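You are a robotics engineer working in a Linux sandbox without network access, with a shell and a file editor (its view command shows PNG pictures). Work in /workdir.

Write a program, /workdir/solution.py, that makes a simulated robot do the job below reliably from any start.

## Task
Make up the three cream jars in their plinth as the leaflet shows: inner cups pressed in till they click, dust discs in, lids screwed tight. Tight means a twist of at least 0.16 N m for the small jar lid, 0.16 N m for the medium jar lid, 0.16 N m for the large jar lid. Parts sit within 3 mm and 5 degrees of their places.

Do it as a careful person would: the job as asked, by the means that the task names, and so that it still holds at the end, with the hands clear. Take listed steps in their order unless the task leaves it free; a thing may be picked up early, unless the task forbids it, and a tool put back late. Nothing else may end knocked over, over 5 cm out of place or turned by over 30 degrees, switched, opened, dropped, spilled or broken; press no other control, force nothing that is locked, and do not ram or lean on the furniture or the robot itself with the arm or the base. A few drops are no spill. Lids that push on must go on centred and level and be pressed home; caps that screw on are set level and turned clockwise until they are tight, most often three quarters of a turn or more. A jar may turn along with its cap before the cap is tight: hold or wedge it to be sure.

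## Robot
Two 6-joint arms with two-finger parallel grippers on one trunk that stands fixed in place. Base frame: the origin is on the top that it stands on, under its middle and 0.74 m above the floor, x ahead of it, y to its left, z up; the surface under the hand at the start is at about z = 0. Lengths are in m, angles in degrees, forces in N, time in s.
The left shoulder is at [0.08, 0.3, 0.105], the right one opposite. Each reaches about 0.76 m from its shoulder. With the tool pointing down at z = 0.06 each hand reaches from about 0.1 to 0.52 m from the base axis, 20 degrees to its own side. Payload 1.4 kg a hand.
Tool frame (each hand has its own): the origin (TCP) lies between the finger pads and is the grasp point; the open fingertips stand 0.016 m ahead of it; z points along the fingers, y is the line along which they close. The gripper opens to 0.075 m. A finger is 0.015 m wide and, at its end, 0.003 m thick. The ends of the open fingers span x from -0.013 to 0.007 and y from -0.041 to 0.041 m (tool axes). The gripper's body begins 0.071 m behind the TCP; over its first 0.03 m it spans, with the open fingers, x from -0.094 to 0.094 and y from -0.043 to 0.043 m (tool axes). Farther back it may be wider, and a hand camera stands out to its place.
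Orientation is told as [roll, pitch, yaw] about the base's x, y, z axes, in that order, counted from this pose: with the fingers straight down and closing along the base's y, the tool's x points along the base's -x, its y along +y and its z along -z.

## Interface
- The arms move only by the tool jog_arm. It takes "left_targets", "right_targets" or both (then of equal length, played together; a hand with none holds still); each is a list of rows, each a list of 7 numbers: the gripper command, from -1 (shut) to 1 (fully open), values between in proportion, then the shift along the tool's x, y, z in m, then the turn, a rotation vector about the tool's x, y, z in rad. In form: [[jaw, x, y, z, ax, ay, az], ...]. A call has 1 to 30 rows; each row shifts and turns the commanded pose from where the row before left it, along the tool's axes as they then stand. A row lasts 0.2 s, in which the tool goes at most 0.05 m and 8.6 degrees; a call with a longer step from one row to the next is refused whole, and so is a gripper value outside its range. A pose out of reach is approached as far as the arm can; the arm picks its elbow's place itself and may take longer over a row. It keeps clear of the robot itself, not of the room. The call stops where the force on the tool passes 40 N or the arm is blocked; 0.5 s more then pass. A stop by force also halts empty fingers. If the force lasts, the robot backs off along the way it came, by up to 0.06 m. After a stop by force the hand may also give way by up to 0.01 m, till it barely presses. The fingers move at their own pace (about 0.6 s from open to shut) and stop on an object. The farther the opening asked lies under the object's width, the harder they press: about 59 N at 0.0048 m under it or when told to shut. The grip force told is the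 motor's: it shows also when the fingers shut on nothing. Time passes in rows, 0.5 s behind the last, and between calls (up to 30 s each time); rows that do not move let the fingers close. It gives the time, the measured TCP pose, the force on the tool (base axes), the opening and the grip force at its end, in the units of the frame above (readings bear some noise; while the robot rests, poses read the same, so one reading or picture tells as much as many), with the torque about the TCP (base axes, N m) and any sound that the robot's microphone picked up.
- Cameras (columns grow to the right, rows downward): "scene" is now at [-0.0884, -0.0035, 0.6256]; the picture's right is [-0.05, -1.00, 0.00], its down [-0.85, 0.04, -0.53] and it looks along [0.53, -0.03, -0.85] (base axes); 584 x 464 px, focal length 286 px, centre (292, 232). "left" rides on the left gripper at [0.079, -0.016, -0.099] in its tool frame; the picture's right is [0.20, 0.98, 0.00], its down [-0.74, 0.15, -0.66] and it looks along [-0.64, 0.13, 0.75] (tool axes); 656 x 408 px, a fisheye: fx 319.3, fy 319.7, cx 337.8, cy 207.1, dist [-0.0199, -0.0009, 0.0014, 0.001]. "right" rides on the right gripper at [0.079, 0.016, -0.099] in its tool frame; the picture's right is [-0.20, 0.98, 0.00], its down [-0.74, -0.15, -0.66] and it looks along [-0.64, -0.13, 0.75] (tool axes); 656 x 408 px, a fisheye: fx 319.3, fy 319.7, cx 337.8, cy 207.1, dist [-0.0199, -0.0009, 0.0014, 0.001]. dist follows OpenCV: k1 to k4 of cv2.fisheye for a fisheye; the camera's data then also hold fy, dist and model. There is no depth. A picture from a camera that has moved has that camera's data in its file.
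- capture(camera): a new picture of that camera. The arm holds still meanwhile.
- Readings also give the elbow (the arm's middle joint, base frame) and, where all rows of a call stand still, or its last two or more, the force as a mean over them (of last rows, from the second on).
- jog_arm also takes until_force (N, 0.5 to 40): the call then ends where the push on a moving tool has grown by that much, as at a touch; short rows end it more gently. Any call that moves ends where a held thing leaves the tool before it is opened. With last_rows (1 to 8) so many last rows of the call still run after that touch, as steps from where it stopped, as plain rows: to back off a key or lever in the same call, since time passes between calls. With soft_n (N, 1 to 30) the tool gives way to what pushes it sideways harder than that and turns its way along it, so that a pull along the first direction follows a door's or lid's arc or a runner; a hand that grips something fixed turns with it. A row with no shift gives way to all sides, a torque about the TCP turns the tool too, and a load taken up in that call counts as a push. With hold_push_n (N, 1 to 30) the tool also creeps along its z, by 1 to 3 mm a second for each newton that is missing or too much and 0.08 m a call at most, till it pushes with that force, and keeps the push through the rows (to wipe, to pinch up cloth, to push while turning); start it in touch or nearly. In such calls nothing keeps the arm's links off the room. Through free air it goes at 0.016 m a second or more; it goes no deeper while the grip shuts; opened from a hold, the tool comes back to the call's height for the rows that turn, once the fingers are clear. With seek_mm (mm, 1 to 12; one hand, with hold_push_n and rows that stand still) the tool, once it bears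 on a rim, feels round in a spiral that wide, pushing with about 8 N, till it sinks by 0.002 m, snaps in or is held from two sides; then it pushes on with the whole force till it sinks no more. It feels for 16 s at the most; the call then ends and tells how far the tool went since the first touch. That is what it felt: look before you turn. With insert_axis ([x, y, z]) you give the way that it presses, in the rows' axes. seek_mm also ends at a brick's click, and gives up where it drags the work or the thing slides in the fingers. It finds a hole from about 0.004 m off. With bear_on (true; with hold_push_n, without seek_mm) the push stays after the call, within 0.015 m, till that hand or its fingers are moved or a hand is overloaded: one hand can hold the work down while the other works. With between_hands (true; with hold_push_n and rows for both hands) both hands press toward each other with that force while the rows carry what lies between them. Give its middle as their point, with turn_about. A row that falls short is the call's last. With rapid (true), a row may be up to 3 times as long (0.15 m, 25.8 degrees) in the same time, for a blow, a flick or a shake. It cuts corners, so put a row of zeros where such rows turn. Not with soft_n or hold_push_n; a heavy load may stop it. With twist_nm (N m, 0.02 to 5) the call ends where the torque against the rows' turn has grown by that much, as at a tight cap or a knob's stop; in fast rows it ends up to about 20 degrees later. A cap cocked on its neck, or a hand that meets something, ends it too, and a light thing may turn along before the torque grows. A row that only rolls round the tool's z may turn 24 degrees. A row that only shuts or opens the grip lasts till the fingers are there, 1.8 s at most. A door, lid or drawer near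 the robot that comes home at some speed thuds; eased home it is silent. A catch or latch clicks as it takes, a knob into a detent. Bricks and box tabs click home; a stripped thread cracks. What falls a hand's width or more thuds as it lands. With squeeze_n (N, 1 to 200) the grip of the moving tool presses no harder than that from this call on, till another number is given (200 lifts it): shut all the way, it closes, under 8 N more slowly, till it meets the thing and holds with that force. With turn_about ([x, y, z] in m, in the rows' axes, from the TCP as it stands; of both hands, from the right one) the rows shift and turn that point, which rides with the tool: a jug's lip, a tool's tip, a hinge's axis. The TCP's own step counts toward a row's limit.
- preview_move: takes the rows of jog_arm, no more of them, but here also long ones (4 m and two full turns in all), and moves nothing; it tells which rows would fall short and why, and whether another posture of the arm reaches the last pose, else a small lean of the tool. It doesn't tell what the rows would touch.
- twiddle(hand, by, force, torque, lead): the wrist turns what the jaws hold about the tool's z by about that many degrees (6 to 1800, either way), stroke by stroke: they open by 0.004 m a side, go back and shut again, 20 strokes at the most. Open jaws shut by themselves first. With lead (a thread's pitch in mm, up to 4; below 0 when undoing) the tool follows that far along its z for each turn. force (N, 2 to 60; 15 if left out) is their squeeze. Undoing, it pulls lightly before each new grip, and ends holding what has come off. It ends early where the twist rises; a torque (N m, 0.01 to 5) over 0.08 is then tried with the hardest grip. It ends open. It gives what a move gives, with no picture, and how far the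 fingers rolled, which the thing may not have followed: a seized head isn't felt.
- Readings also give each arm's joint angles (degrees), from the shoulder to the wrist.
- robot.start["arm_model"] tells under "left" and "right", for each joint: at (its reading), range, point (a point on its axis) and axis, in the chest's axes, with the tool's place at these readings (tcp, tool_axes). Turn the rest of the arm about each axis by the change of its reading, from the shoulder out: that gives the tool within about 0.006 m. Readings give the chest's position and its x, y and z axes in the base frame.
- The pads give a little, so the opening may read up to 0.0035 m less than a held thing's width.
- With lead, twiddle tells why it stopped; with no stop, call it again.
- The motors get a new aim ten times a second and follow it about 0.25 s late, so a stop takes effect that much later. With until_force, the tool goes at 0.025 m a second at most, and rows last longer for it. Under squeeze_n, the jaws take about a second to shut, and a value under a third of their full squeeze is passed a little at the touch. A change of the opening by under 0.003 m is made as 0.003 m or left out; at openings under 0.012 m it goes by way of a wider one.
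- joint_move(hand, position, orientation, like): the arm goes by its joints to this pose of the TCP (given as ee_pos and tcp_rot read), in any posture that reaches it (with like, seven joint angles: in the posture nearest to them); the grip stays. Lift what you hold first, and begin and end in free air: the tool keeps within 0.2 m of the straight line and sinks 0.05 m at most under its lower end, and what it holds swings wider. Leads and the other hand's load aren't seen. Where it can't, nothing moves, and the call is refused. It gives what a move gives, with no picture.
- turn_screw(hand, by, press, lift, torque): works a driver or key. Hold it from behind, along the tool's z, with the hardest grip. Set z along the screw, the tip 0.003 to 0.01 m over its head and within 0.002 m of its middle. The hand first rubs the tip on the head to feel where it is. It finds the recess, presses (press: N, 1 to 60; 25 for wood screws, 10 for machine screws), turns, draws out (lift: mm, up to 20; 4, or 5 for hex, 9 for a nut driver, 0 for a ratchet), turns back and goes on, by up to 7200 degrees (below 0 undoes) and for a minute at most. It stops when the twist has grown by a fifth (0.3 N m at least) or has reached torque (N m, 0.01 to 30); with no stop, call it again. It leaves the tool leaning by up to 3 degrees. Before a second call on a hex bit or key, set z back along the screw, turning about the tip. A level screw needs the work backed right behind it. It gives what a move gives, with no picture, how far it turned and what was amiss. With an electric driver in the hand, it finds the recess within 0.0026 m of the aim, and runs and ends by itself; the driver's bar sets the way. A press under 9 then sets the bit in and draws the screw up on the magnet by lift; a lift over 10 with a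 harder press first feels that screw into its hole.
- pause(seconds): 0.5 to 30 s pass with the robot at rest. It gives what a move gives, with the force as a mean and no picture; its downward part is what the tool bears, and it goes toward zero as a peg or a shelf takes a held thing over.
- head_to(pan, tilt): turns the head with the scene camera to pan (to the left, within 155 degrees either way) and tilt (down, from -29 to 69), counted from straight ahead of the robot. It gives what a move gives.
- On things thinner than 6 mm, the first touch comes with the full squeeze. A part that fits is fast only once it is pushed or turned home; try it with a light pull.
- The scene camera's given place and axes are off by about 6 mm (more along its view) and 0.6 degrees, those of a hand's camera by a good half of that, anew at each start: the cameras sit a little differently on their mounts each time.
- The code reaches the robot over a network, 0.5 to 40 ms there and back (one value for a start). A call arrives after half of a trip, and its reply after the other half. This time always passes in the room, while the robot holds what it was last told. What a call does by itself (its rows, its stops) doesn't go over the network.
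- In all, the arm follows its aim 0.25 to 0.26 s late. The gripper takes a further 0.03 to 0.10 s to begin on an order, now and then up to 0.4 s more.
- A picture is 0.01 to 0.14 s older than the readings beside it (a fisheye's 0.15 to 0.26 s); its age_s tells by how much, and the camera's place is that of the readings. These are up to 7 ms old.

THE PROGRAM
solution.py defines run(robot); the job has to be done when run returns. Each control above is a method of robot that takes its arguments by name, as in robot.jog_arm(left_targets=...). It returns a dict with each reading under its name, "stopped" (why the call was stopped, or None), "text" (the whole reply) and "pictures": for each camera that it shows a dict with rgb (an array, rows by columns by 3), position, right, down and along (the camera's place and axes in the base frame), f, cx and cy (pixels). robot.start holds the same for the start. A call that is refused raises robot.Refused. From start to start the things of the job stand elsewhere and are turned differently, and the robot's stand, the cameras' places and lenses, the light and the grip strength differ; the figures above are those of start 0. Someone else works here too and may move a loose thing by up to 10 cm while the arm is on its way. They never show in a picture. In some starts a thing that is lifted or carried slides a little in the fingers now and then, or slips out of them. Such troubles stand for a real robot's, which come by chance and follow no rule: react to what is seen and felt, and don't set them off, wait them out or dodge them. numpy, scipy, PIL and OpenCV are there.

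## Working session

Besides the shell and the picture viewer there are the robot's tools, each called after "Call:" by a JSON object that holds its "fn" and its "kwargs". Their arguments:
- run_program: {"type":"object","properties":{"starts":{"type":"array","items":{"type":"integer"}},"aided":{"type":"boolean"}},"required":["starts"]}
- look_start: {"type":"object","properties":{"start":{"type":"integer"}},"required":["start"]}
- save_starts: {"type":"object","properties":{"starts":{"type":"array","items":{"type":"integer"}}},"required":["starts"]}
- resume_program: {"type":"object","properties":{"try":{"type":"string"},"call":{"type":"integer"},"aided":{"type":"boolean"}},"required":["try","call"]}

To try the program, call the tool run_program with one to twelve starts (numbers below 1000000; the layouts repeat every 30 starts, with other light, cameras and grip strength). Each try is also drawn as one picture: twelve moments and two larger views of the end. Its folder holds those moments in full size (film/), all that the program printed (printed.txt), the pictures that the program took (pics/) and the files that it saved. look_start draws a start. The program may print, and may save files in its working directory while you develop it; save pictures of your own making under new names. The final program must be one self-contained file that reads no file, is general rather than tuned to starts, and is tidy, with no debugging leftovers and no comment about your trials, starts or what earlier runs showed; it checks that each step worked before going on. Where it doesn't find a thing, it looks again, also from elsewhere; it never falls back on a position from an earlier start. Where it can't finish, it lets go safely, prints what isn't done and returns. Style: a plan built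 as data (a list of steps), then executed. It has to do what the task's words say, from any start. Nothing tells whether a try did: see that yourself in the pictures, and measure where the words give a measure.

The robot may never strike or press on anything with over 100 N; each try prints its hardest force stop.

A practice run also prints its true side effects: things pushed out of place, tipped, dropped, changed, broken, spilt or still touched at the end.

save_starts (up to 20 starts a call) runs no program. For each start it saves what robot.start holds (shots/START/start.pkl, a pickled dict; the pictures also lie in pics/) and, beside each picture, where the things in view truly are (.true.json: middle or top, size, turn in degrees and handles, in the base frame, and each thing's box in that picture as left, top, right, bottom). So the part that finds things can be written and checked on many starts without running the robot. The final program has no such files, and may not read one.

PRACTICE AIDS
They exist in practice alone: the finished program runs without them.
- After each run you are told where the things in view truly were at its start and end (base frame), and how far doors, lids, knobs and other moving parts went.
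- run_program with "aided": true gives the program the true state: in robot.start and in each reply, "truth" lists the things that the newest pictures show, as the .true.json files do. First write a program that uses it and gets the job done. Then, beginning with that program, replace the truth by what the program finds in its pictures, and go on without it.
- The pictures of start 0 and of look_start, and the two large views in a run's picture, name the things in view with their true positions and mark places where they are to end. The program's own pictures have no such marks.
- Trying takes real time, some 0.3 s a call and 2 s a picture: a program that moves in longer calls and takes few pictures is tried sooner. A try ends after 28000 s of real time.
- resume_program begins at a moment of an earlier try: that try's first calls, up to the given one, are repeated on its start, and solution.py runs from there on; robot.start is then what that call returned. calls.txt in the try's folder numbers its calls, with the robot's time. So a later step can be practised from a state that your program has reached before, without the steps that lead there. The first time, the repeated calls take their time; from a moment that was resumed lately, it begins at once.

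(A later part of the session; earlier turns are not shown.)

View /tmp/ov0.png

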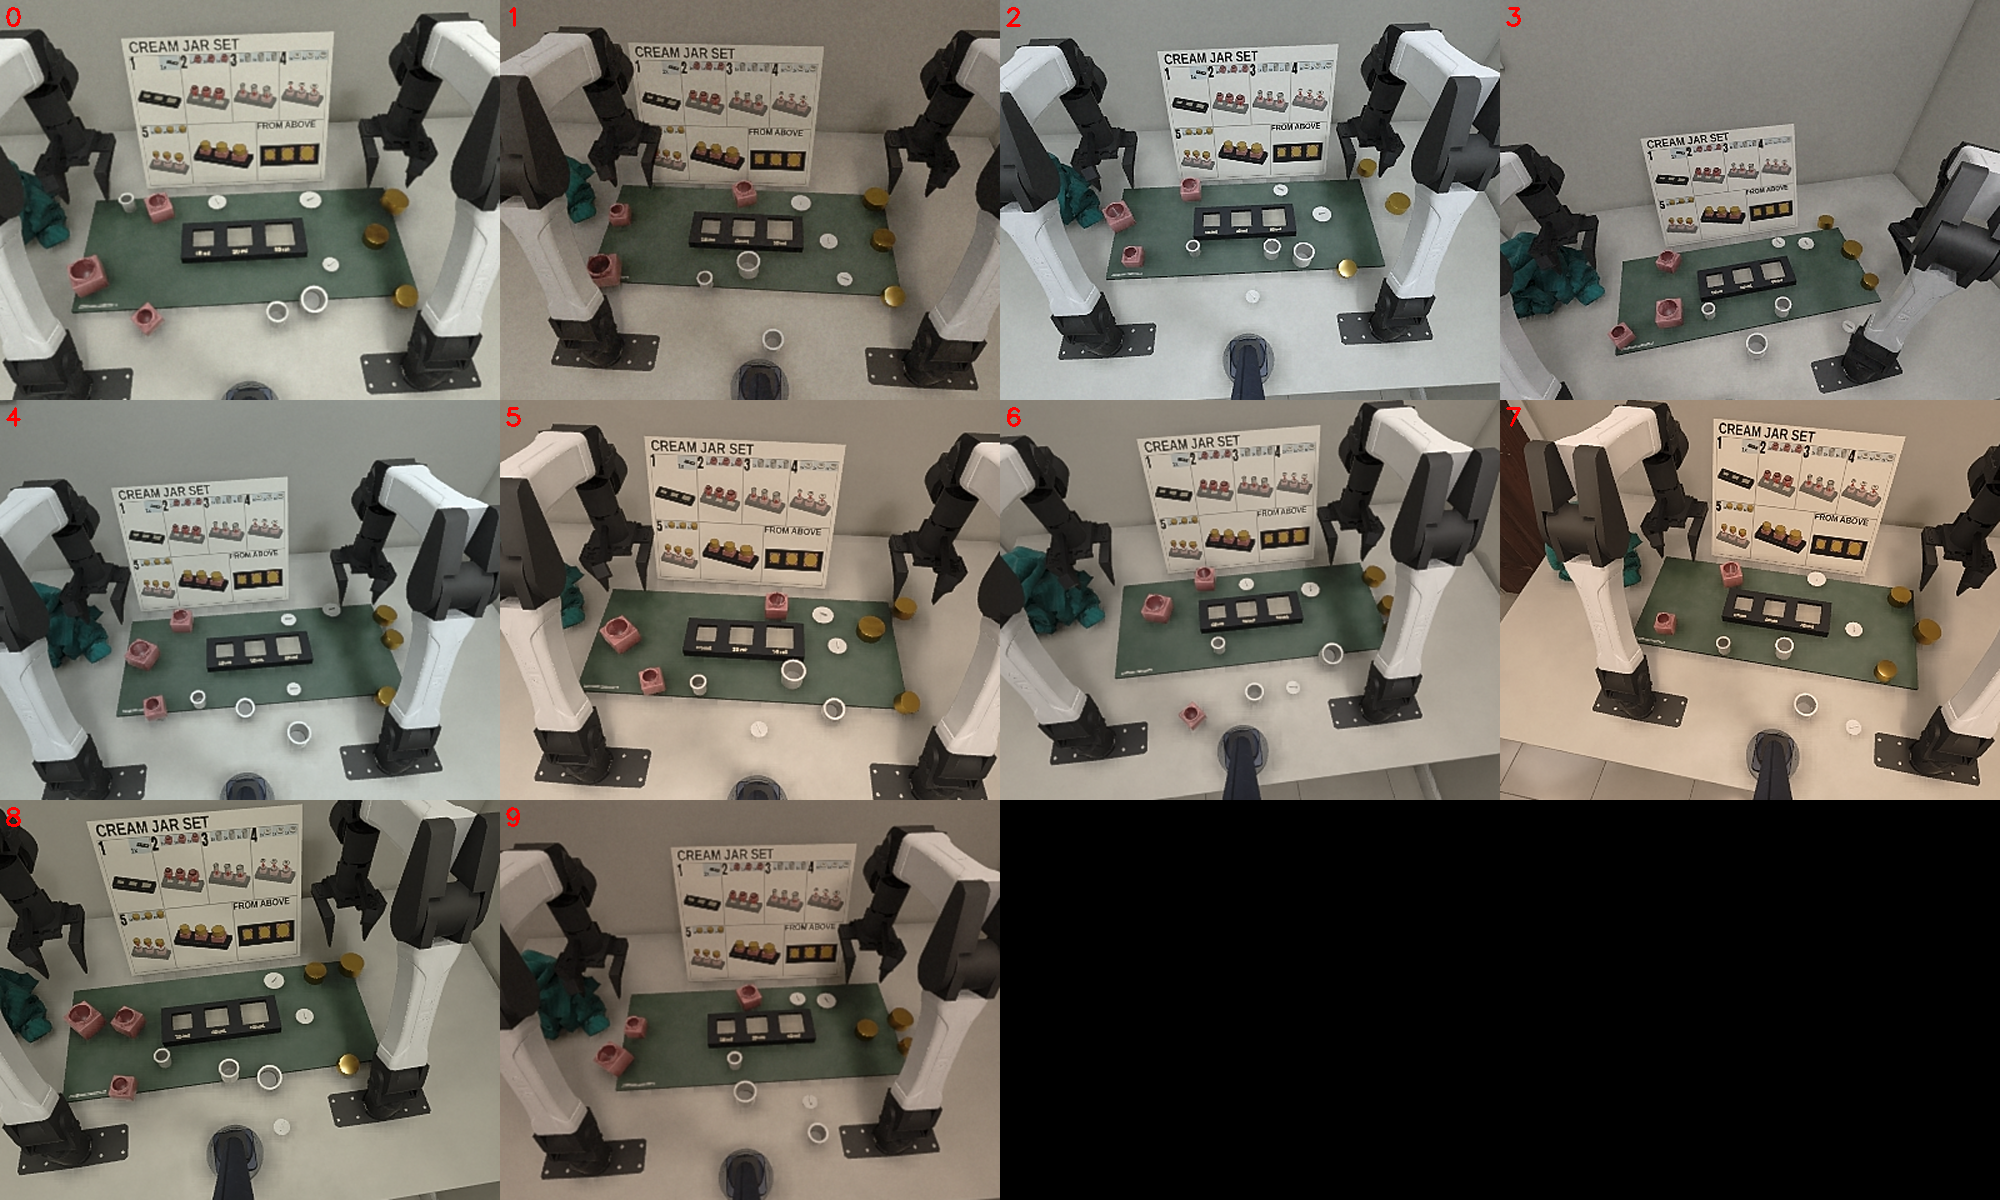

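```bash
cd /workdir; cat > ov2.py <<'E'
import json,glob,pickle
import numpy as np
import cv2
names=[f'{s} {k}' for k in ['outer jar','inner cup','dust disc','jar lid'] for s in ['small','medium','large']]
img=np.full((1000,1500,3),255,np.uint8)
def P(x,y): return (int(750-y*1200),int(800-x*1200))
cols={'outer jar':(150,100,255),'inner cup':(255,100,0),'dust disc':(0,160,0),'jar lid':(0,180,220)}
for s in range(30):
    th={}
    for c in ['scene','left','right']:
        for t in json.load(open(f'shots/{s}/pics/000_{c}.true.json'))['things']: th.setdefault(t['name'],t)
    miss=[n for n in names if n not in th]
    p=th['jar plinth'];l=th['cream jar leaflet']
    d=pickle.load(open(f'shots/{s}/start.pkl','rb'))
    print(s,'plinth',p['centre'][:2],p['yaw'],'leaf',l['centre'][:2],'miss',miss,'tilted',[(n.split()[0][0]+n.split()[2],th[n]['tilt']) for n in names if n in th and th[n]['tilt']>0], 'other',[n for n in th if n not in names+['jar plinth','kit board','cream jar leaflet']], d['pictures']['scene']['position'],d['pictures']['scene']['f'])
    for n in names:
        if n in th:
            t=th[n]; cv2.circle(img,P(*t['centre'][:2]),int(t['size'][0]*600),cols[n.split(' ',1)[1]],1)
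            cv2.putText(img,str(s),tuple(np.array(P(*t['centre'][:2]))+[-6,4]),0,0.35,cols[n.split(' ',1)[1]],1)
for y in (.3,-.3): cv2.circle(img,P(.06,y),40,(0,0,0),2)
cv2.circle(img,P(0,0),40,(0,0,0),2)
cv2.imwrite('/tmp/lay.png',img)
E
python3 ov2.py
```

```text
0 plinth [0.343, -0.005] -90.0 leaf [0.612, 0.005] miss [] tilted [('sjar', 9), ('lcup', 21), ('slid', 17), ('llid', 14)] other ['teal t-shirt'] [-0.0884 -0.0035  0.6256] 286.1
1 plinth [0.343, 0.045] -90.0 leaf [0.599, 0.107] miss [] tilted [('slid', 19)] other ['teal t-shirt'] [-0.0912  0.0037  0.6227] 252.2
2 plinth [0.343, -0.005] -90.0 leaf [0.603, -0.034] miss [] tilted [('slid', 18)] other ['teal t-shirt'] [-0.0931 -0.0034  0.621 ] 228.2
3 plinth [0.343, -0.105] -90.0 leaf [0.612, -0.103] miss [] tilted [('mlid', 10)] other ['teal t-shirt'] [-0.0834 -0.0168  0.6336] 219.8
4 plinth [0.343, -0.055] -90.0 leaf [0.62, 0.052] miss [] tilted [('mcup', 20), ('slid', 15), ('mlid', 16), ('llid', 11)] other ['teal t-shirt'] [-0.0875 -0.0062  0.6267] 236.4
5 plinth [0.343, 0.045] -90.0 leaf [0.62, 0.068] miss [] tilted [('mcup', 16), ('slid', 19)] other ['teal t-shirt'] [-0.089   0.0037  0.625 ] 272.7
6 plinth [0.343, -0.055] -90.0 leaf [0.612, -0.051] miss [] tilted [('lcup', 18), ('slid', 17), ('mlid', 10), ('llid', 11)] other ['teal t-shirt'] [-0.0957 -0.0076  0.6191] 228.8
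7 plinth [0.343, 0.045] -90.0 leaf [0.608, 0.045] miss [] tilted [('llid', 10)] other ['teal t-shirt'] [-0.0955  0.0132  0.62  ] 243.0
8 plinth [0.293, -0.005] -90.0 leaf [0.56, -0.014] miss [] tilted [('lcup', 15), ('slid', 19)] other ['teal t-shirt'] [-0.0974 -0.0102  0.6179] 254.0
9 plinth [0.343, -0.055] -90.0 leaf [0.615, -0.082] miss [] tilted [('ljar', 11), ('slid', 17), ('llid', 11)] other ['teal t-shirt'] [-0.0918 -0.004   0.6223] 239.4
10 plinth [0.293, -0.005] -90.0 leaf [0.555, 0.005] miss [] tilted [] other ['teal t-shirt'] [-0.0958  0.0055  0.6188] 268.3
11 plinth [0.343, 0.045] -90.0 leaf [0.613, 0.082] miss [] tilted [('slid', 16)] other ['teal t-shirt'] [-0.0841  0.0049  0.6306] 288.6
12 plinth [0.343, 0.045] -90.0 leaf [0.608, 0.075] miss [] tilted [] other ['teal t-shirt'] [-0.0818  0.0072  0.6336] 219.1
13 plinth [0.293, -0.005] -90.0 leaf [0.555, -0.005] miss [] tilted [('lcup', 24)] other ['teal t-shirt'] [-0.0941 -0.0014  0.6201] 254.4
14 plinth [0.343, 0.145] -90.0 leaf [0.608, 0.169] miss [] tilted [] other ['teal t-shirt'] [-0.0895  0.0279  0.6302] 288.9
15 plinth [0.343, 0.045] -90.0 leaf [0.618, 0.02] miss [] tilted [('mcup', 12), ('slid', 13)] other ['teal t-shirt'] [-8.750e-02  2.000e-04  6.265e-01] 298.7
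16 plinth [0.343, -0.055] -90.0 leaf [0.605, -0.055] miss [] tilted [('mcup', 16), ('lcup', 17), ('slid', 18)] other ['teal t-shirt'] [-0.0872 -0.0093  0.6274] 298.4
17 plinth [0.343, 0.045] -90.0 leaf [0.609, 0.003] miss [] tilted [('ljar', 8), ('llid', 10)] other ['teal t-shirt'] [-0.0988  0.0096  0.6167] 260.8
18 plinth [0.343, -0.055] -90.0 leaf [0.615, -0.041] miss [] tilted [('slid', 18), ('llid', 13)] other ['teal t-shirt'] [-0.0897 -0.0089  0.6248] 301.8
19 plinth [0.343, 0.145] -90.0 leaf [0.615, 0.119] miss [] tilted [('scup', 85), ('mlid', 14), ('llid', 13)] other ['teal t-shirt'] [-0.0802  0.0136  0.6368] 270.3
20 plinth [0.343, 0.045] -90.0 leaf [0.613, 0.013] miss [] tilted [('lcup', 19)] other ['teal t-shirt'] [-0.0964  0.0098  0.6186] 244.3
21 plinth [0.343, -0.055] -90.0 leaf [0.599, -0.059] miss [] tilted [('sjar', 11), ('llid', 9)] other ['teal t-shirt'] [-0.0887 -0.0045  0.6253] 243.7
22 plinth [0.343, -0.055] -90.0 leaf [0.601, -0.086] miss [] tilted [('mcup', 86), ('mlid', 13)] other ['teal t-shirt'] [-0.0834 -0.0127  0.6325] 247.2
23 plinth [0.343, -0.055] -90.0 leaf [0.614, -0.076] miss [] tilted [('sjar', 10), ('ljar', 12), ('sdisc', 35)] other ['teal t-shirt'] [-0.0903 -0.0036  0.6237] 217.6
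24 plinth [0.293, -0.055] -90.0 leaf [0.563, -0.036] miss [] tilted [] other ['teal t-shirt'] [-0.0904 -0.0076  0.6238] 253.9
25 plinth [0.343, -0.055] -90.0 leaf [0.599, -0.037] miss [] tilted [('sjar', 13), ('slid', 16), ('llid', 9)] other ['teal t-shirt'] [-0.0867 -0.0079  0.6278] 221.3
26 plinth [0.343, 0.045] -90.0 leaf [0.606, 0.056] miss [] tilted [] other ['teal t-shirt'] [-0.0899  0.0124  0.625 ] 224.3
27 plinth [0.343, 0.045] -90.0 leaf [0.616, 0.1] miss [] tilted [('ljar', 10)] other ['teal t-shirt'] [-0.0898  0.0102  0.6248] 278.3
28 plinth [0.343, 0.045] -90.0 leaf [0.615, 0.11] miss [] tilted [('sjar', 10), ('slid', 17)] other ['teal t-shirt'] [-0.083  -0.0098  0.6324] 218.2
29 plinth [0.343, -0.055] -90.0 leaf [0.605, -0.051] miss [] tilted [] other ['teal t-shirt'] [-0.0914 -0.0043  0.6226] 260.1
```

View /tmp/lay.png

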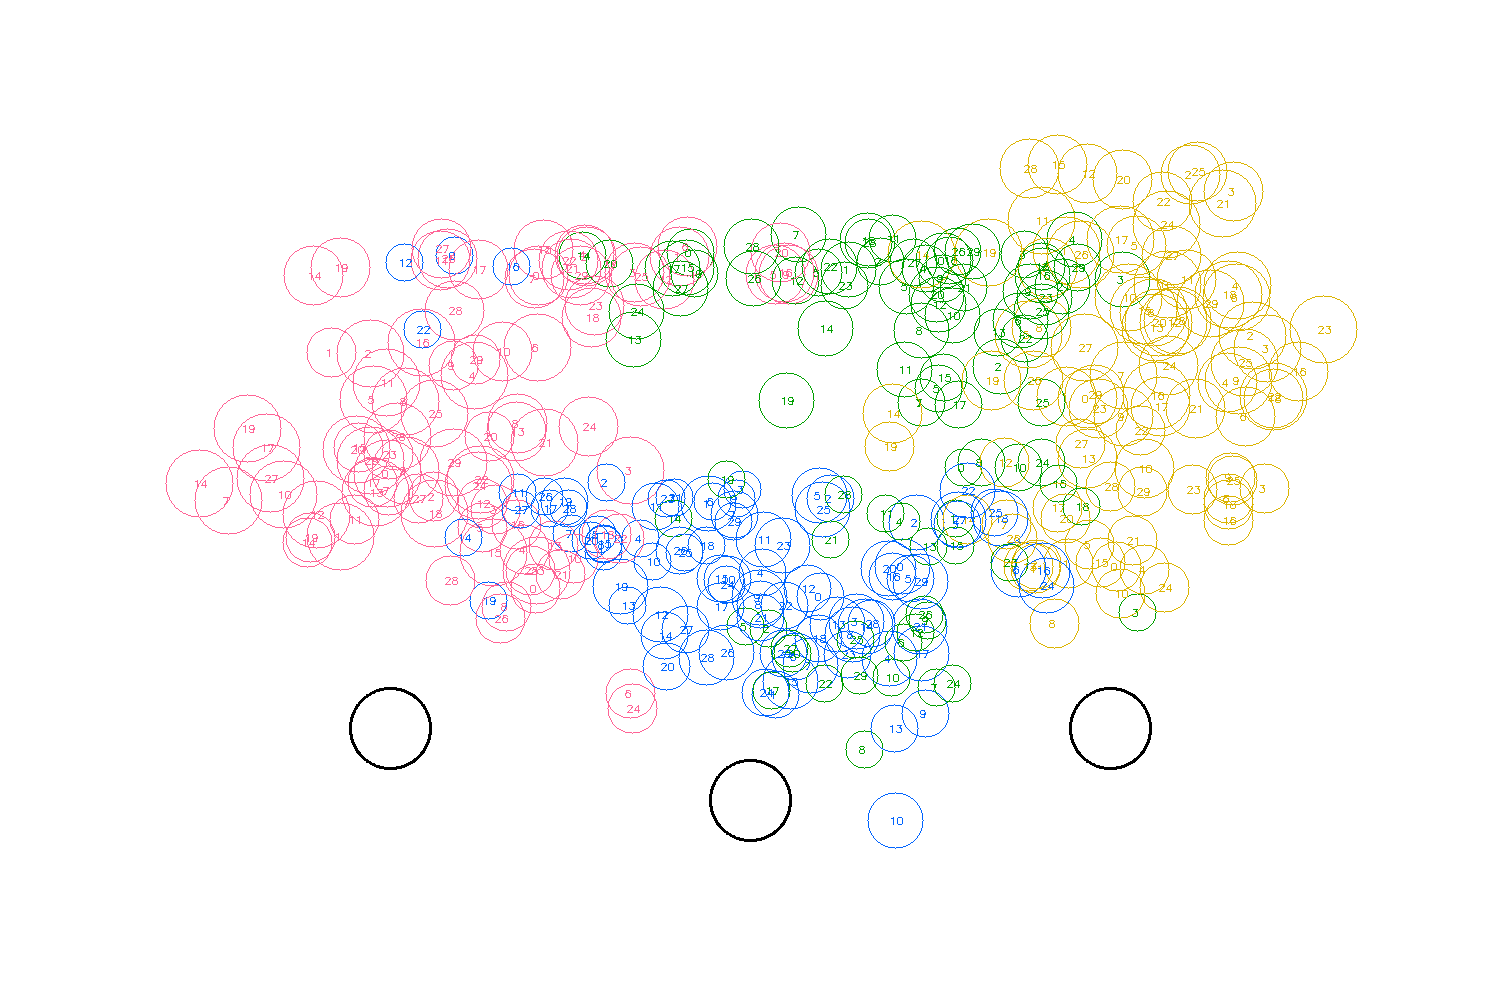

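View /tmp/ov1.png

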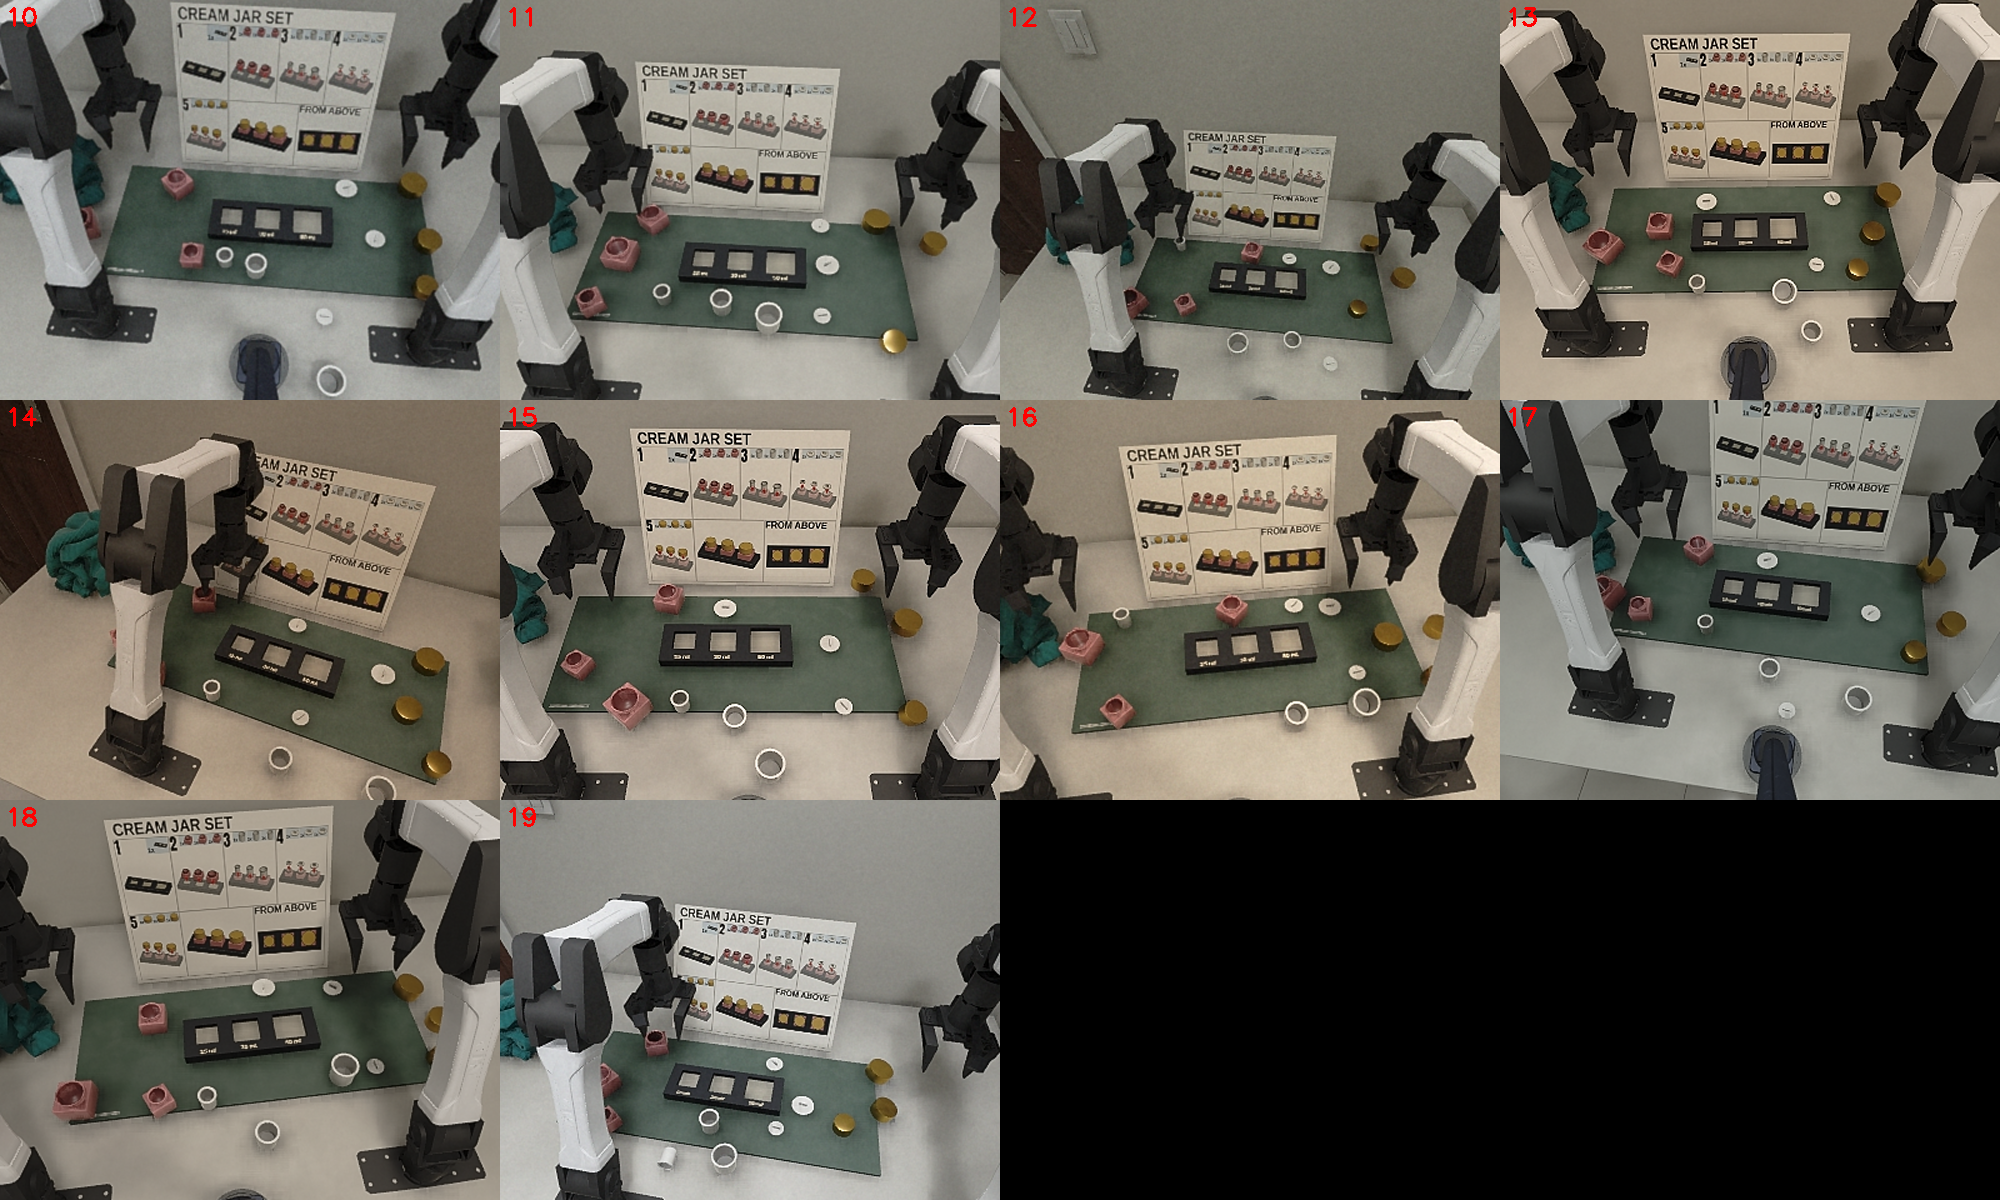

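```bash
cd /workdir; cat > solution.py <<'E'
import numpy as np, time, os, pickle
from scipy.spatial.transform import Rotation as Rot
R0=np.diag([-1.,1,-1])
def Rof(rpy): return Rot.from_euler('xyz',rpy,degrees=True).as_matrix()@R0
def run(robot):
    print(os.getcwd(), [a for a in dir(robot) if not a.startswith('_')])
    r=robot.start
    def show(tag,r):
        print('==',tag,r['stopped'],list(r.get('pictures',{})),[k for k in r if k not in('text','pictures')]); print(r['text'])
    t=time.time()
    r=robot.jog_arm(left_targets=[[1,0,0,0,0,0,0]]*2); show('still',r); print(time.time()-t)
    for i in range(2):
        r=robot.jog_arm(left_targets=[[1,0,0,0,0,0,0]]*2); print(r['left_ee_pos'],r['left_tcp_rot'],r['time'])
    for i in range(5):
        r=robot.jog_arm(left_targets=[[1,0,0,-0.01,0,0,0]]); print(r['left_ee_pos'],r['left_tcp_rot'],r['time'],r['left_ft_force'])
    for i in range(10):
        r=robot.jog_arm(left_targets=[[1,0,-0.001,0,0,0,0]]); print(r['left_ee_pos'],r['left_tcp_rot'],r['time'],r['left_ft_force'])
    for i in range(10):
        r=robot.jog_arm(left_targets=[[1,0,0.001,0,0,0,0]]); print(r['left_ee_pos'],r['left_tcp_rot'],r['time'],r['left_ft_force'])
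    for i in range(10):
        r=robot.jog_arm(left_targets=[[1,0.001,0,0,0,0,0]]); print(r['left_ee_pos'],r['left_tcp_rot'],r['time'],r['left_ft_force'])
    for i in range(10):
        r=robot.jog_arm(left_targets=[[1,-0.001,0,0,0,0,0]]); print(r['left_ee_pos'],r['left_tcp_rot'],r['time'],r['left_ft_force'])
    r=robot.preview_move(left_targets=[[1,0,0,-0.9,0,0,0]]); show('preview',r)
    t=time.time()
    r=robot.capture(camera='left'); show('cap',r); print(time.time()-t)
    for pos,ori in [([.45,.1,.2],[0,-30,0]),([.45,-.08,.2],[0,-30,0]),([.47,.1,.12],[0,-30,0]),([.47,-.08,.12],[0,-30,0]),([.36,0,.09],[0,0,0]),([.3,.30,.09],[0,0,0]),([.2,-.06,.1],[0,0,-60])]:
        try:
            r=robot.joint_move(hand='left',position=pos,orientation=ori); print(pos,ori,r['left_ee_pos'],r['left_tcp_rot'],r['time'],r['left_joint angles'],r['stopped'])
            r=robot.capture(camera='left')
        except robot.Refused as e: print('refused',e)
    print(r.get('truth'))
    r=robot.head_to(pan=0,tilt=69); show('head',r)
    r=robot.capture(camera='scene')
E
```

```text
(no output)
```

Call:
{"fn": "run_program", "kwargs": {"starts": [0], "aided": true}}

```text
start 0: the program ran to its end; ended at 44 s after 64 calls; force stops 0; side effects: none; picture: runs/004_start0/film.png
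truly, at the start (base frame, m): small outer jar middle [0.176, 0.179, 0.023], turned 132.0 degrees; small dust disc middle [0.277, -0.178, 0.016], turned -53.0 degrees; medium outer jar middle [0.437, 0.176, 0.03], turned -159.0 degrees; medium dust disc middle [0.456, 0.05, 0.016], turned -158.0 degrees; large outer jar middle [0.272, 0.302, 0.031], turned -157.0 degrees; large dust disc middle [0.45, -0.161, 0.016], turned -65.0 degrees; small inner cup middle [0.454, 0.246, 0.025], turned 109.0 degrees; small jar lid middle [0.195, -0.305, 0.018], turned -171.0 degrees; medium inner cup middle [0.17, -0.059, 0.02], turned -12.0 degrees; medium jar lid middle [0.335, -0.281, 0.021], turned -90.0 degrees; large inner cup middle [0.195, -0.127, 0.027], turned 0.0 degrees; large jar lid middle [0.43, -0.348, 0.019], turned 0.0 degrees; teal t-shirt middle [0.447, 0.518, 0.044], its own corners (two of the hem, then the upper outer ends) [[0.353, 0.509, 0.004], [0.457, 0.537, 0.002], [0.366, 0.389, 0.012], [0.378, 0.577, 0.001]], the middle of its top edge [0.557, 0.485, 0.004], 12% lying open; jar plinth middle [0.343, -0.005, 0.02], turned -90.0 degrees; kit board middle [0.345, -0.005, 0.004], turned -90.0 degrees; cream jar leaflet middle [0.612, 0.005, 0.133], turned -90.0 degrees
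truly, at the end (base frame, m): small outer jar middle [0.176, 0.179, 0.023], turned 132.0 degrees; small dust disc middle [0.277, -0.178, 0.016], turned -53.0 degrees; medium outer jar middle [0.437, 0.176, 0.03], turned -159.0 degrees; medium dust disc middle [0.456, 0.05, 0.016], turned -158.0 degrees; large dust disc middle [0.45, -0.161, 0.016], turned -65.0 degrees; small jar lid middle [0.195, -0.305, 0.018], turned -171.0 degrees; medium inner cup middle [0.17, -0.059, 0.02], turned -12.0 degrees; medium jar lid middle [0.335, -0.281, 0.021], turned -90.0 degrees; large inner cup middle [0.195, -0.127, 0.027], turned 0.0 degrees; large jar lid middle [0.43, -0.348, 0.019], turned 0.0 degrees; jar plinth middle [0.343, -0.005, 0.02], turned -90.0 degrees; kit board middle [0.345, -0.005, 0.004], turned -90.0 degrees; cream jar leaflet middle [0.612, 0.005, 0.133], turned -90.0 degrees
0.016], 'size': [0.048, 0.048, 0.016], 'yaw': -65.0, 'tilt': 0, 'foot_top_z': [0.008, 0.024]}, {'name': 'small inner cup', 'centre': [0.454, 0.246, 0.025], 'size': [0.032, 0.032, 0.034], 'yaw': 109.0, 'tilt': 0, 'foot_top_z': [0.008, 0.043]}, {'name': 'small jar lid', 'centre': [0.195, -0.305, 0.018], 'size': [0.042, 0.042, 0.025], 'yaw': -171.0, 'tilt': 17, 'foot_top_z': [-0.001, 0.037]}, {'name': 'medium inner cup', 'centre': [0.17, -0.059, 0.02], 'size': [0.04, 0.04, 0.04], 'yaw': -12.0, 'tilt': 0, 'foot_top_z': [0.0, 0.04]}, {'name': 'medium jar lid', 'centre': [0.335, -0.281, 0.021], 'size': [0.05, 0.05, 0.025], 'yaw': -90.0, 'tilt': 0, 'foot_top_z': [0.008, 0.033]}, {'name': 'large inner cup', 'centre': [0.195, -0.127, 0.027], 'size': [0.048, 0.048, 0.042], 'yaw': 0.0, 'tilt': 21, 'foot_top_z': [-0.002, 0.055]}, {'name': 'large jar lid', 'centre': [0.43, -0.348, 0.019], 'size':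 [0.058, 0.058, 0.025], 'yaw': 0.0, 'tilt': 14, 'foot_top_z': [0.0, 0.038]}, {'name': 'jar plinth', 'centre': [0.343, -0.005, 0.02], 'size': [0.256, 0.088, 0.024], 'yaw': -90.0, 'tilt': 0, 'foot_top_z': [0.008, 0.032]}, {'name': 'kit board', 'centre': [0.345, -0.005, 0.004], 'size': [0.67, 0.28, 0.008], 'yaw': -90.0, 'tilt': 0, 'foot_top_z': [0.0, 0.008]}, {'name': 'cream jar leaflet', 'centre': [0.612, 0.005, 0.133], 'size': [0.42, 0.193, 0.265], 'yaw': -90.0, 'tilt': 0, 'foot_top_z': [0.0, 0.265]}]
== head None [] ['stopped', 'time', 'left_ee_pos', 'left_tcp_rot', 'left_ft_force', 'left_moment', 'left_gripper_width', 'left_finger_force', 'left_joint angles', 'left_elbow', 'right_ee_pos', 'right_tcp_rot', 'right_ft_force', 'right_moment', 'right_gripper_width', 'right_finger_force', 'right_joint angles', 'right_elbow', 'chest position', 'chest axes', 'head pan, tilt', 'truth']
time: 44.1
left_ee_pos: [0.1982, -0.0607, 0.1029]
left_tcp_rot: [-0.2, -0.6, -60.3]
left_ft_force: [-3.1, 2.1, -0.8]
left_moment: [-0.01, -0.01, -0.03]
left_gripper_width: 0.075
left_finger_force: 0.1
left_joint angles: [68.1, 36.3, 0.0, 61.6, 81.5, 89.9, 7.8]
left_elbow: [0.126, 0.1359, 0.318]
right_ee_pos: [0.3975, -0.2963, 0.1209]
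right_tcp_rot: [0.3, 1.6, 0.0]
right_ft_force: [1.1, 0.3, 0.3]
right_moment: [0.0, -0.01, 0.02]
right_gripper_width: 0.075
right_finger_force: 0.2
right_joint angles: [0.4, 26.2, 0.0, 73.4, 81.9, 89.7, 0.4]
right_elbow: [0.1969, -0.2991, 0.3418]
chest position: [0.0001, -0.0, 0.1049]
chest axes: [[1.0, 0.0, 0.0], [0.0, 1.0, 0.0], [0.0, 0.0, 1.0]]
head pan, tilt: [0.0, 68.8]
```

```bash
cd /workdir; ls runs/004_start0 runs/004_start0/*/; cut -c1-400 runs/004_start0/printed.txt | grep -v '^right_\|^chest' | head -120; head -20 runs/004_start0/calls.txt | cut -c1-200
```

```text
runs/004_start0:
calls.txt
film
film.png
pics
printed.txt
solution.py

runs/004_start0/film/:
00_0s.png
01_5s.png
02_10s.png
03_16s.png
04_21s.png
05_26s.png
06_26s.png
07_31s.png
08_37s.png
09_43s.png
10_44s.png
11_44s.png

runs/004_start0/pics/:
000_left.json
000_left.png
000_right.json
000_right.png
000_scene.json
000_scene.png
057_left.json
057_left.png
059_left.json
059_left.png
062_left.json
062_left.png
065_left.json
065_left.png
067_left.json
067_left.png
070_left.json
070_left.png
072_scene.json
072_scene.png
/workdir/runs/004_start0 ['Refused', 'start']
== still None [] ['stopped', 'time', 'left_ee_pos', 'left_tcp_rot', 'left_ft_force', 'left_mean force', 'left_moment', 'left_gripper_width', 'left_finger_force', 'left_joint angles', 'left_elbow', 'right_ee_pos', 'right_tcp_rot', 'right_ft_force', 'right_mean force', 'right_moment', 'right_gripper_width', 'right_finger_force', 'right_joint angles', 'right_elbow', "left joints allow a turn about th
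time: 1.0
left_ee_pos: [0.3976, 0.2951, 0.1155]
left_tcp_rot: [-0.4, 0.7, -0.1]
left_ft_force: [0.2, -0.7, -0.3]
left_mean force: [0.11, -0.3, 0.03]
left_moment: [-0.01, -0.02, -0.01]
left_gripper_width: 0.075
left_finger_force: 0.0
left_joint angles: [0.6, 25.2, 0.0, 76.0, 79.5, 89.6, 0.4]
left_elbow: [0.192, 0.2992, 0.344]
left joints allow a turn about the tool's z of: [120.0, -120.0]
head pan, tilt: [-2.8, 58.3]
0.7176859378814697
[0.3976, 0.2951, 0.1155] [-0.4, 0.7, -0.1] 1.9
[0.3976, 0.2951, 0.1155] [-0.4, 0.7, -0.1] 2.9
[0.3967, 0.2953, 0.1243] [-0.4, 0.7, -0.1] 3.6 [-2.4, -0.9, -1.5]
[0.3966, 0.2954, 0.1354] [-0.4, 0.4, -0.1] 4.3 [-0.2, -0.1, -0.2]
[0.3969, 0.2961, 0.1468] [-0.4, 0.2, 0.0] 5.1 [-3.7, 0.8, -1.1]
[0.3976, 0.2958, 0.1514] [-0.4, -0.1, 0.0] 5.8 [0.8, 0.8, 0.7]
[0.3973, 0.2955, 0.1514] [-0.4, 0.0, -0.1] 6.6 [-1.1, -0.3, 0.4]
[0.3973, 0.2944, 0.1516] [-0.4, -0.1, -0.2] 7.3 [-1.2, -0.5, -0.7]
[0.3973, 0.2946, 0.1516] [-0.4, -0.1, -0.1] 8.1 [-1.3, 0.9, -1.4]
[0.3974, 0.2938, 0.1516] [-0.4, 0.0, -0.1] 8.8 [-2.8, 0.8, -0.8]
[0.3974, 0.2934, 0.1516] [-0.4, -0.1, -0.1] 9.6 [-0.7, -0.2, -0.8]
[0.3974, 0.2918, 0.1518] [-0.4, -0.1, -0.1] 10.3 [-1.6, -0.5, -2.0]
[0.3974, 0.2913, 0.1518] [-0.4, -0.1, -0.1] 11.0 [-2.9, -0.2, -1.9]
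[0.3975, 0.2909, 0.1518] [-0.4, -0.1, 0.0] 11.8 [-2.7, 0.1, -1.7]
[0.3972, 0.2889, 0.1519] [-0.4, -0.1, 0.0] 12.5 [-4.0, 0.5, -2.2]
[0.3974, 0.2872, 0.1516] [-0.4, -0.1, -0.1] 13.3 [-1.7, 1.5, -1.5]
[0.3975, 0.2872, 0.1517] [-0.4, -0.1, -0.1] 14.0 [-2.8, -0.3, -2.3]
[0.3976, 0.2874, 0.1518] [-0.4, -0.1, -0.1] 14.8 [-2.7, 0.2, -1.4]
[0.3977, 0.2878, 0.1523] [-0.4, -0.2, 0.0] 15.5 [-2.8, 0.4, -1.7]
[0.3978, 0.2884, 0.1525] [-0.4, -0.2, 0.1] 16.2 [-2.8, -0.3, -0.8]
[0.3989, 0.2889, 0.1535] [-0.4, -0.5, 0.1] 17.0 [-3.5, 0.3, -0.6]
[0.3992, 0.2896, 0.1537] [-0.4, -0.6, 0.0] 17.7 [1.1, -0.8, 0.0]
[0.3992, 0.2901, 0.1536] [-0.4, -0.6, 0.0] 18.5 [0.1, 0.4, 0.1]
[0.3994, 0.2904, 0.1533] [-0.4, -0.6, 0.0] 19.2 [-0.8, 0.4, -0.2]
[0.3995, 0.2923, 0.1533] [-0.4, -0.6, 0.0] 20.2 [3.5, -1.1, 1.2]
[0.3992, 0.2924, 0.1531] [-0.4, -0.5, 0.0] 20.9 [-0.5, 0.2, -0.7]
[0.3992, 0.294, 0.1534] [-0.4, -0.5, 0.0] 21.6 [-0.7, -0.4, 0.6]
[0.3989, 0.2944, 0.153] [-0.4, -0.5, 0.0] 22.4 [2.0, -0.3, 1.7]
[0.3976, 0.2945, 0.152] [-0.4, -0.1, 0.0] 23.1 [1.0, -0.5, -0.4]
[0.3972, 0.2941, 0.1515] [-0.4, 0.0, 0.0] 23.9 [2.3, -0.3, 1.2]
[0.3958, 0.2942, 0.1498] [-0.4, 0.4, 0.0] 24.6 [2.9, -0.6, 0.8]
[0.3933, 0.2943, 0.149] [-0.4, 0.8, 0.0] 25.4 [4.0, 0.0, 1.5]
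[0.3933, 0.2948, 0.149] [-0.4, 0.8, 0.0] 26.1 [2.4, -0.4, 1.8]
[0.3915, 0.2947, 0.1491] [-0.4, 0.9, 0.0] 26.9 [2.7, -0.1, 2.0]
[0.3899, 0.2946, 0.1507] [-0.4, 0.8, 0.0] 27.6 [3.3, -0.3, 0.3]
[0.3888, 0.2949, 0.1499] [-0.4, 1.0, 0.0] 28.4 [3.3, -0.8, 1.3]
[0.3873, 0.2947, 0.1502] [-0.4, 1.0, 0.0] 29.1 [2.5, -1.2, 1.0]
[0.3875, 0.2946, 0.15] [-0.4, 0.9, 0.0] 29.8 [0.8, 0.6, 0.0]
[0.3873, 0.2951, 0.15] [-0.4, 1.0, -0.1] 30.6 [0.9, 0.0, 0.5]
[0.3883, 0.295, 0.1513] [-0.4, 0.7, -0.1] 31.3 [-1.2, 0.0, -1.3]
[0.3901, 0.2947, 0.1537] [-0.4, 0.2, -0.1] 32.1 [-4.5, -0.1, -2.8]
[0.3905, 0.295, 0.1539] [-0.4, 0.1, -0.1] 32.8 [-2.9, 0.7, -1.8]
[0.392, 0.2949, 0.1531] [-0.4, 0.1, -0.1] 33.5 [-4.8, -0.3, -2.1]
[0.3934, 0.2952, 0.1535] [-0.4, -0.1, -0.1] 34.3 [-3.4, -0.9, -1.5]
[0.3951, 0.2952, 0.1538] [-0.4, -0.2, -0.1] 35.0 [-3.7, 1.3, -1.9]
[0.3968, 0.2953, 0.1536] [-0.4, -0.4, -0.1] 35.8 [-3.0, -0.4, -0.8]
[0.3981, 0.2952, 0.1533] [-0.4, -0.4, -0.1] 36.5 [-3.3, -0.1, -2.0]
== preview None [] ['stopped', 'left hand would fall short', 'truth']
left hand would fall short: row 1 (row 1: joint 4 at its end (1 is at the shoulder); short by 0.9 m and 0.0 degrees; no clear posture reaches the last pose from here)
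== cap None ['left'] ['stopped', 'taken', 'truth']
taken
0.7830324172973633
[0.45, 0.1, 0.2] [0, -30, 0] [0.4491, 0.0978, 0.1916] [0.6, -28.5, -0.9] 37.7 [30.3, 25.5, 0.0, 59.3, 70.2, 104.1, 26.4] None
refused it found no way there; nothing moved
[0.47, 0.1, 0.12] [0, -30, 0] [0.4705, 0.0977, 0.1205] [-0.1, -30.1, 0.0] 38.7 [29.0, 25.1, 0.0, 76.8, 51.2, 104.0, 25.6] None
refused it found no way there; nothing moved
[0.36, 0, 0.09] [0, 0, 0] [0.3601, 0.0006, 0.0927] [-0.2, -0.4, -0.3] 39.9 [41.1, 44.7, 0.0, 49.8, 85.1, 90.1, 40.8] None
[0.3, 0.3, 0.09] [0, 0, 0] [0.3013, 0.3008, 0.0892] [0.6, 0.6, 0.0] 41.3 [0.2, 4.0, 0.0, 108.7, 67.9, 90.6, 0.2] None
[0.2, -0.06, 0.1] [0, 0, -60] [0.1983, -0.0606, 0.1028] [-0.1, -0.6, -60.3] 42.9 [68.1, 36.3, 0.0, 61.6, 81.5, 89.9, 7.8] None
[{'name': 'small outer jar', 'centre': [0.176, 0.179, 0.023], 'size': [0.042, 0.042, 0.038], 'yaw': 132.0, 'tilt': 9, 'foot_top_z': [0.0, 0.046]}, {'name': 'small dust disc', 'centre': [0.277, -0.178, 0.016], 'size': [0.032, 0.032, 0.016], 'yaw': -53.0, 'tilt': 0, 'foot_top_z': [0.008, 0.024]}, {'name': 'medium outer jar', 'centre': [0.437, 0.176, 0.03], 'size': [0.05, 0.05, 0.043], 'yaw': -159.0,
== head None [] ['stopped', 'time', 'left_ee_pos', 'left_tcp_rot', 'left_ft_force', 'left_moment', 'left_gripper_width', 'left_finger_force', 'left_joint angles', 'left_elbow', 'right_ee_pos', 'right_tcp_rot', 'right_ft_force', 'right_moment', 'right_gripper_width', 'right_finger_force', 'right_joint angles', 'right_elbow', 'chest position', 'chest axes', 'head pan, tilt', 'truth']
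time: 44.1
left_ee_pos: [0.1982, -0.0607, 0.1029]
left_tcp_rot: [-0.2, -0.6, -60.3]
left_ft_force: [-3.1, 2.1, -0.8]
left_moment: [-0.01, -0.01, -0.03]
left_gripper_width: 0.075
left_finger_force: 0.1
left_joint angles: [68.1, 36.3, 0.0, 61.6, 81.5, 89.9, 7.8]
left_elbow: [0.126, 0.1359, 0.318]
head pan, tilt: [0.0, 68.8]
1 1.0 s jog_arm
2 1.9 s jog_arm
3 2.9 s jog_arm
4 3.6 s jog_arm
5 4.3 s jog_arm
6 5.1 s jog_arm
7 5.8 s jog_arm
8 6.6 s jog_arm
9 7.3 s jog_arm
10 8.1 s jog_arm
11 8.8 s jog_arm
12 9.6 s jog_arm
13 10.3 s jog_arm
14 11.0 s jog_arm
15 11.8 s jog_arm
16 12.5 s jog_arm
17 13.3 s jog_arm
18 14.0 s jog_arm
19 14.8 s jog_arm
20 15.5 s jog_arm
```

```bash
cd /workdir/runs/004_start0/pics; python3 - <<'E'
import cv2,numpy as np
ims=[cv2.resize(cv2.imread(f'{n}_left.png'),None,fx=1.5,fy=1.5,interpolation=cv2.INTER_CUBIC)[::-1,::-1] for n in ['059','062','065','067','070','057']]
cv2.imwrite('/tmp/a.png',np.vstack([np.hstack(ims[i*2:i*2+2]) for i in range(3)]))
E
grep -i "allow" ../printed.txt | cut -c1-900 | head -3
```

```text
== still None [] ['stopped', 'time', 'left_ee_pos', 'left_tcp_rot', 'left_ft_force', 'left_mean force', 'left_moment', 'left_gripper_width', 'left_finger_force', 'left_joint angles', 'left_elbow', 'right_ee_pos', 'right_tcp_rot', 'right_ft_force', 'right_mean force', 'right_moment', 'right_gripper_width', 'right_finger_force', 'right_joint angles', 'right_elbow', "left joints allow a turn about the tool's z of", 'chest position', 'chest axes', 'head pan, tilt', 'truth']
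left joints allow a turn about the tool's z of: [120.0, -120.0]
```

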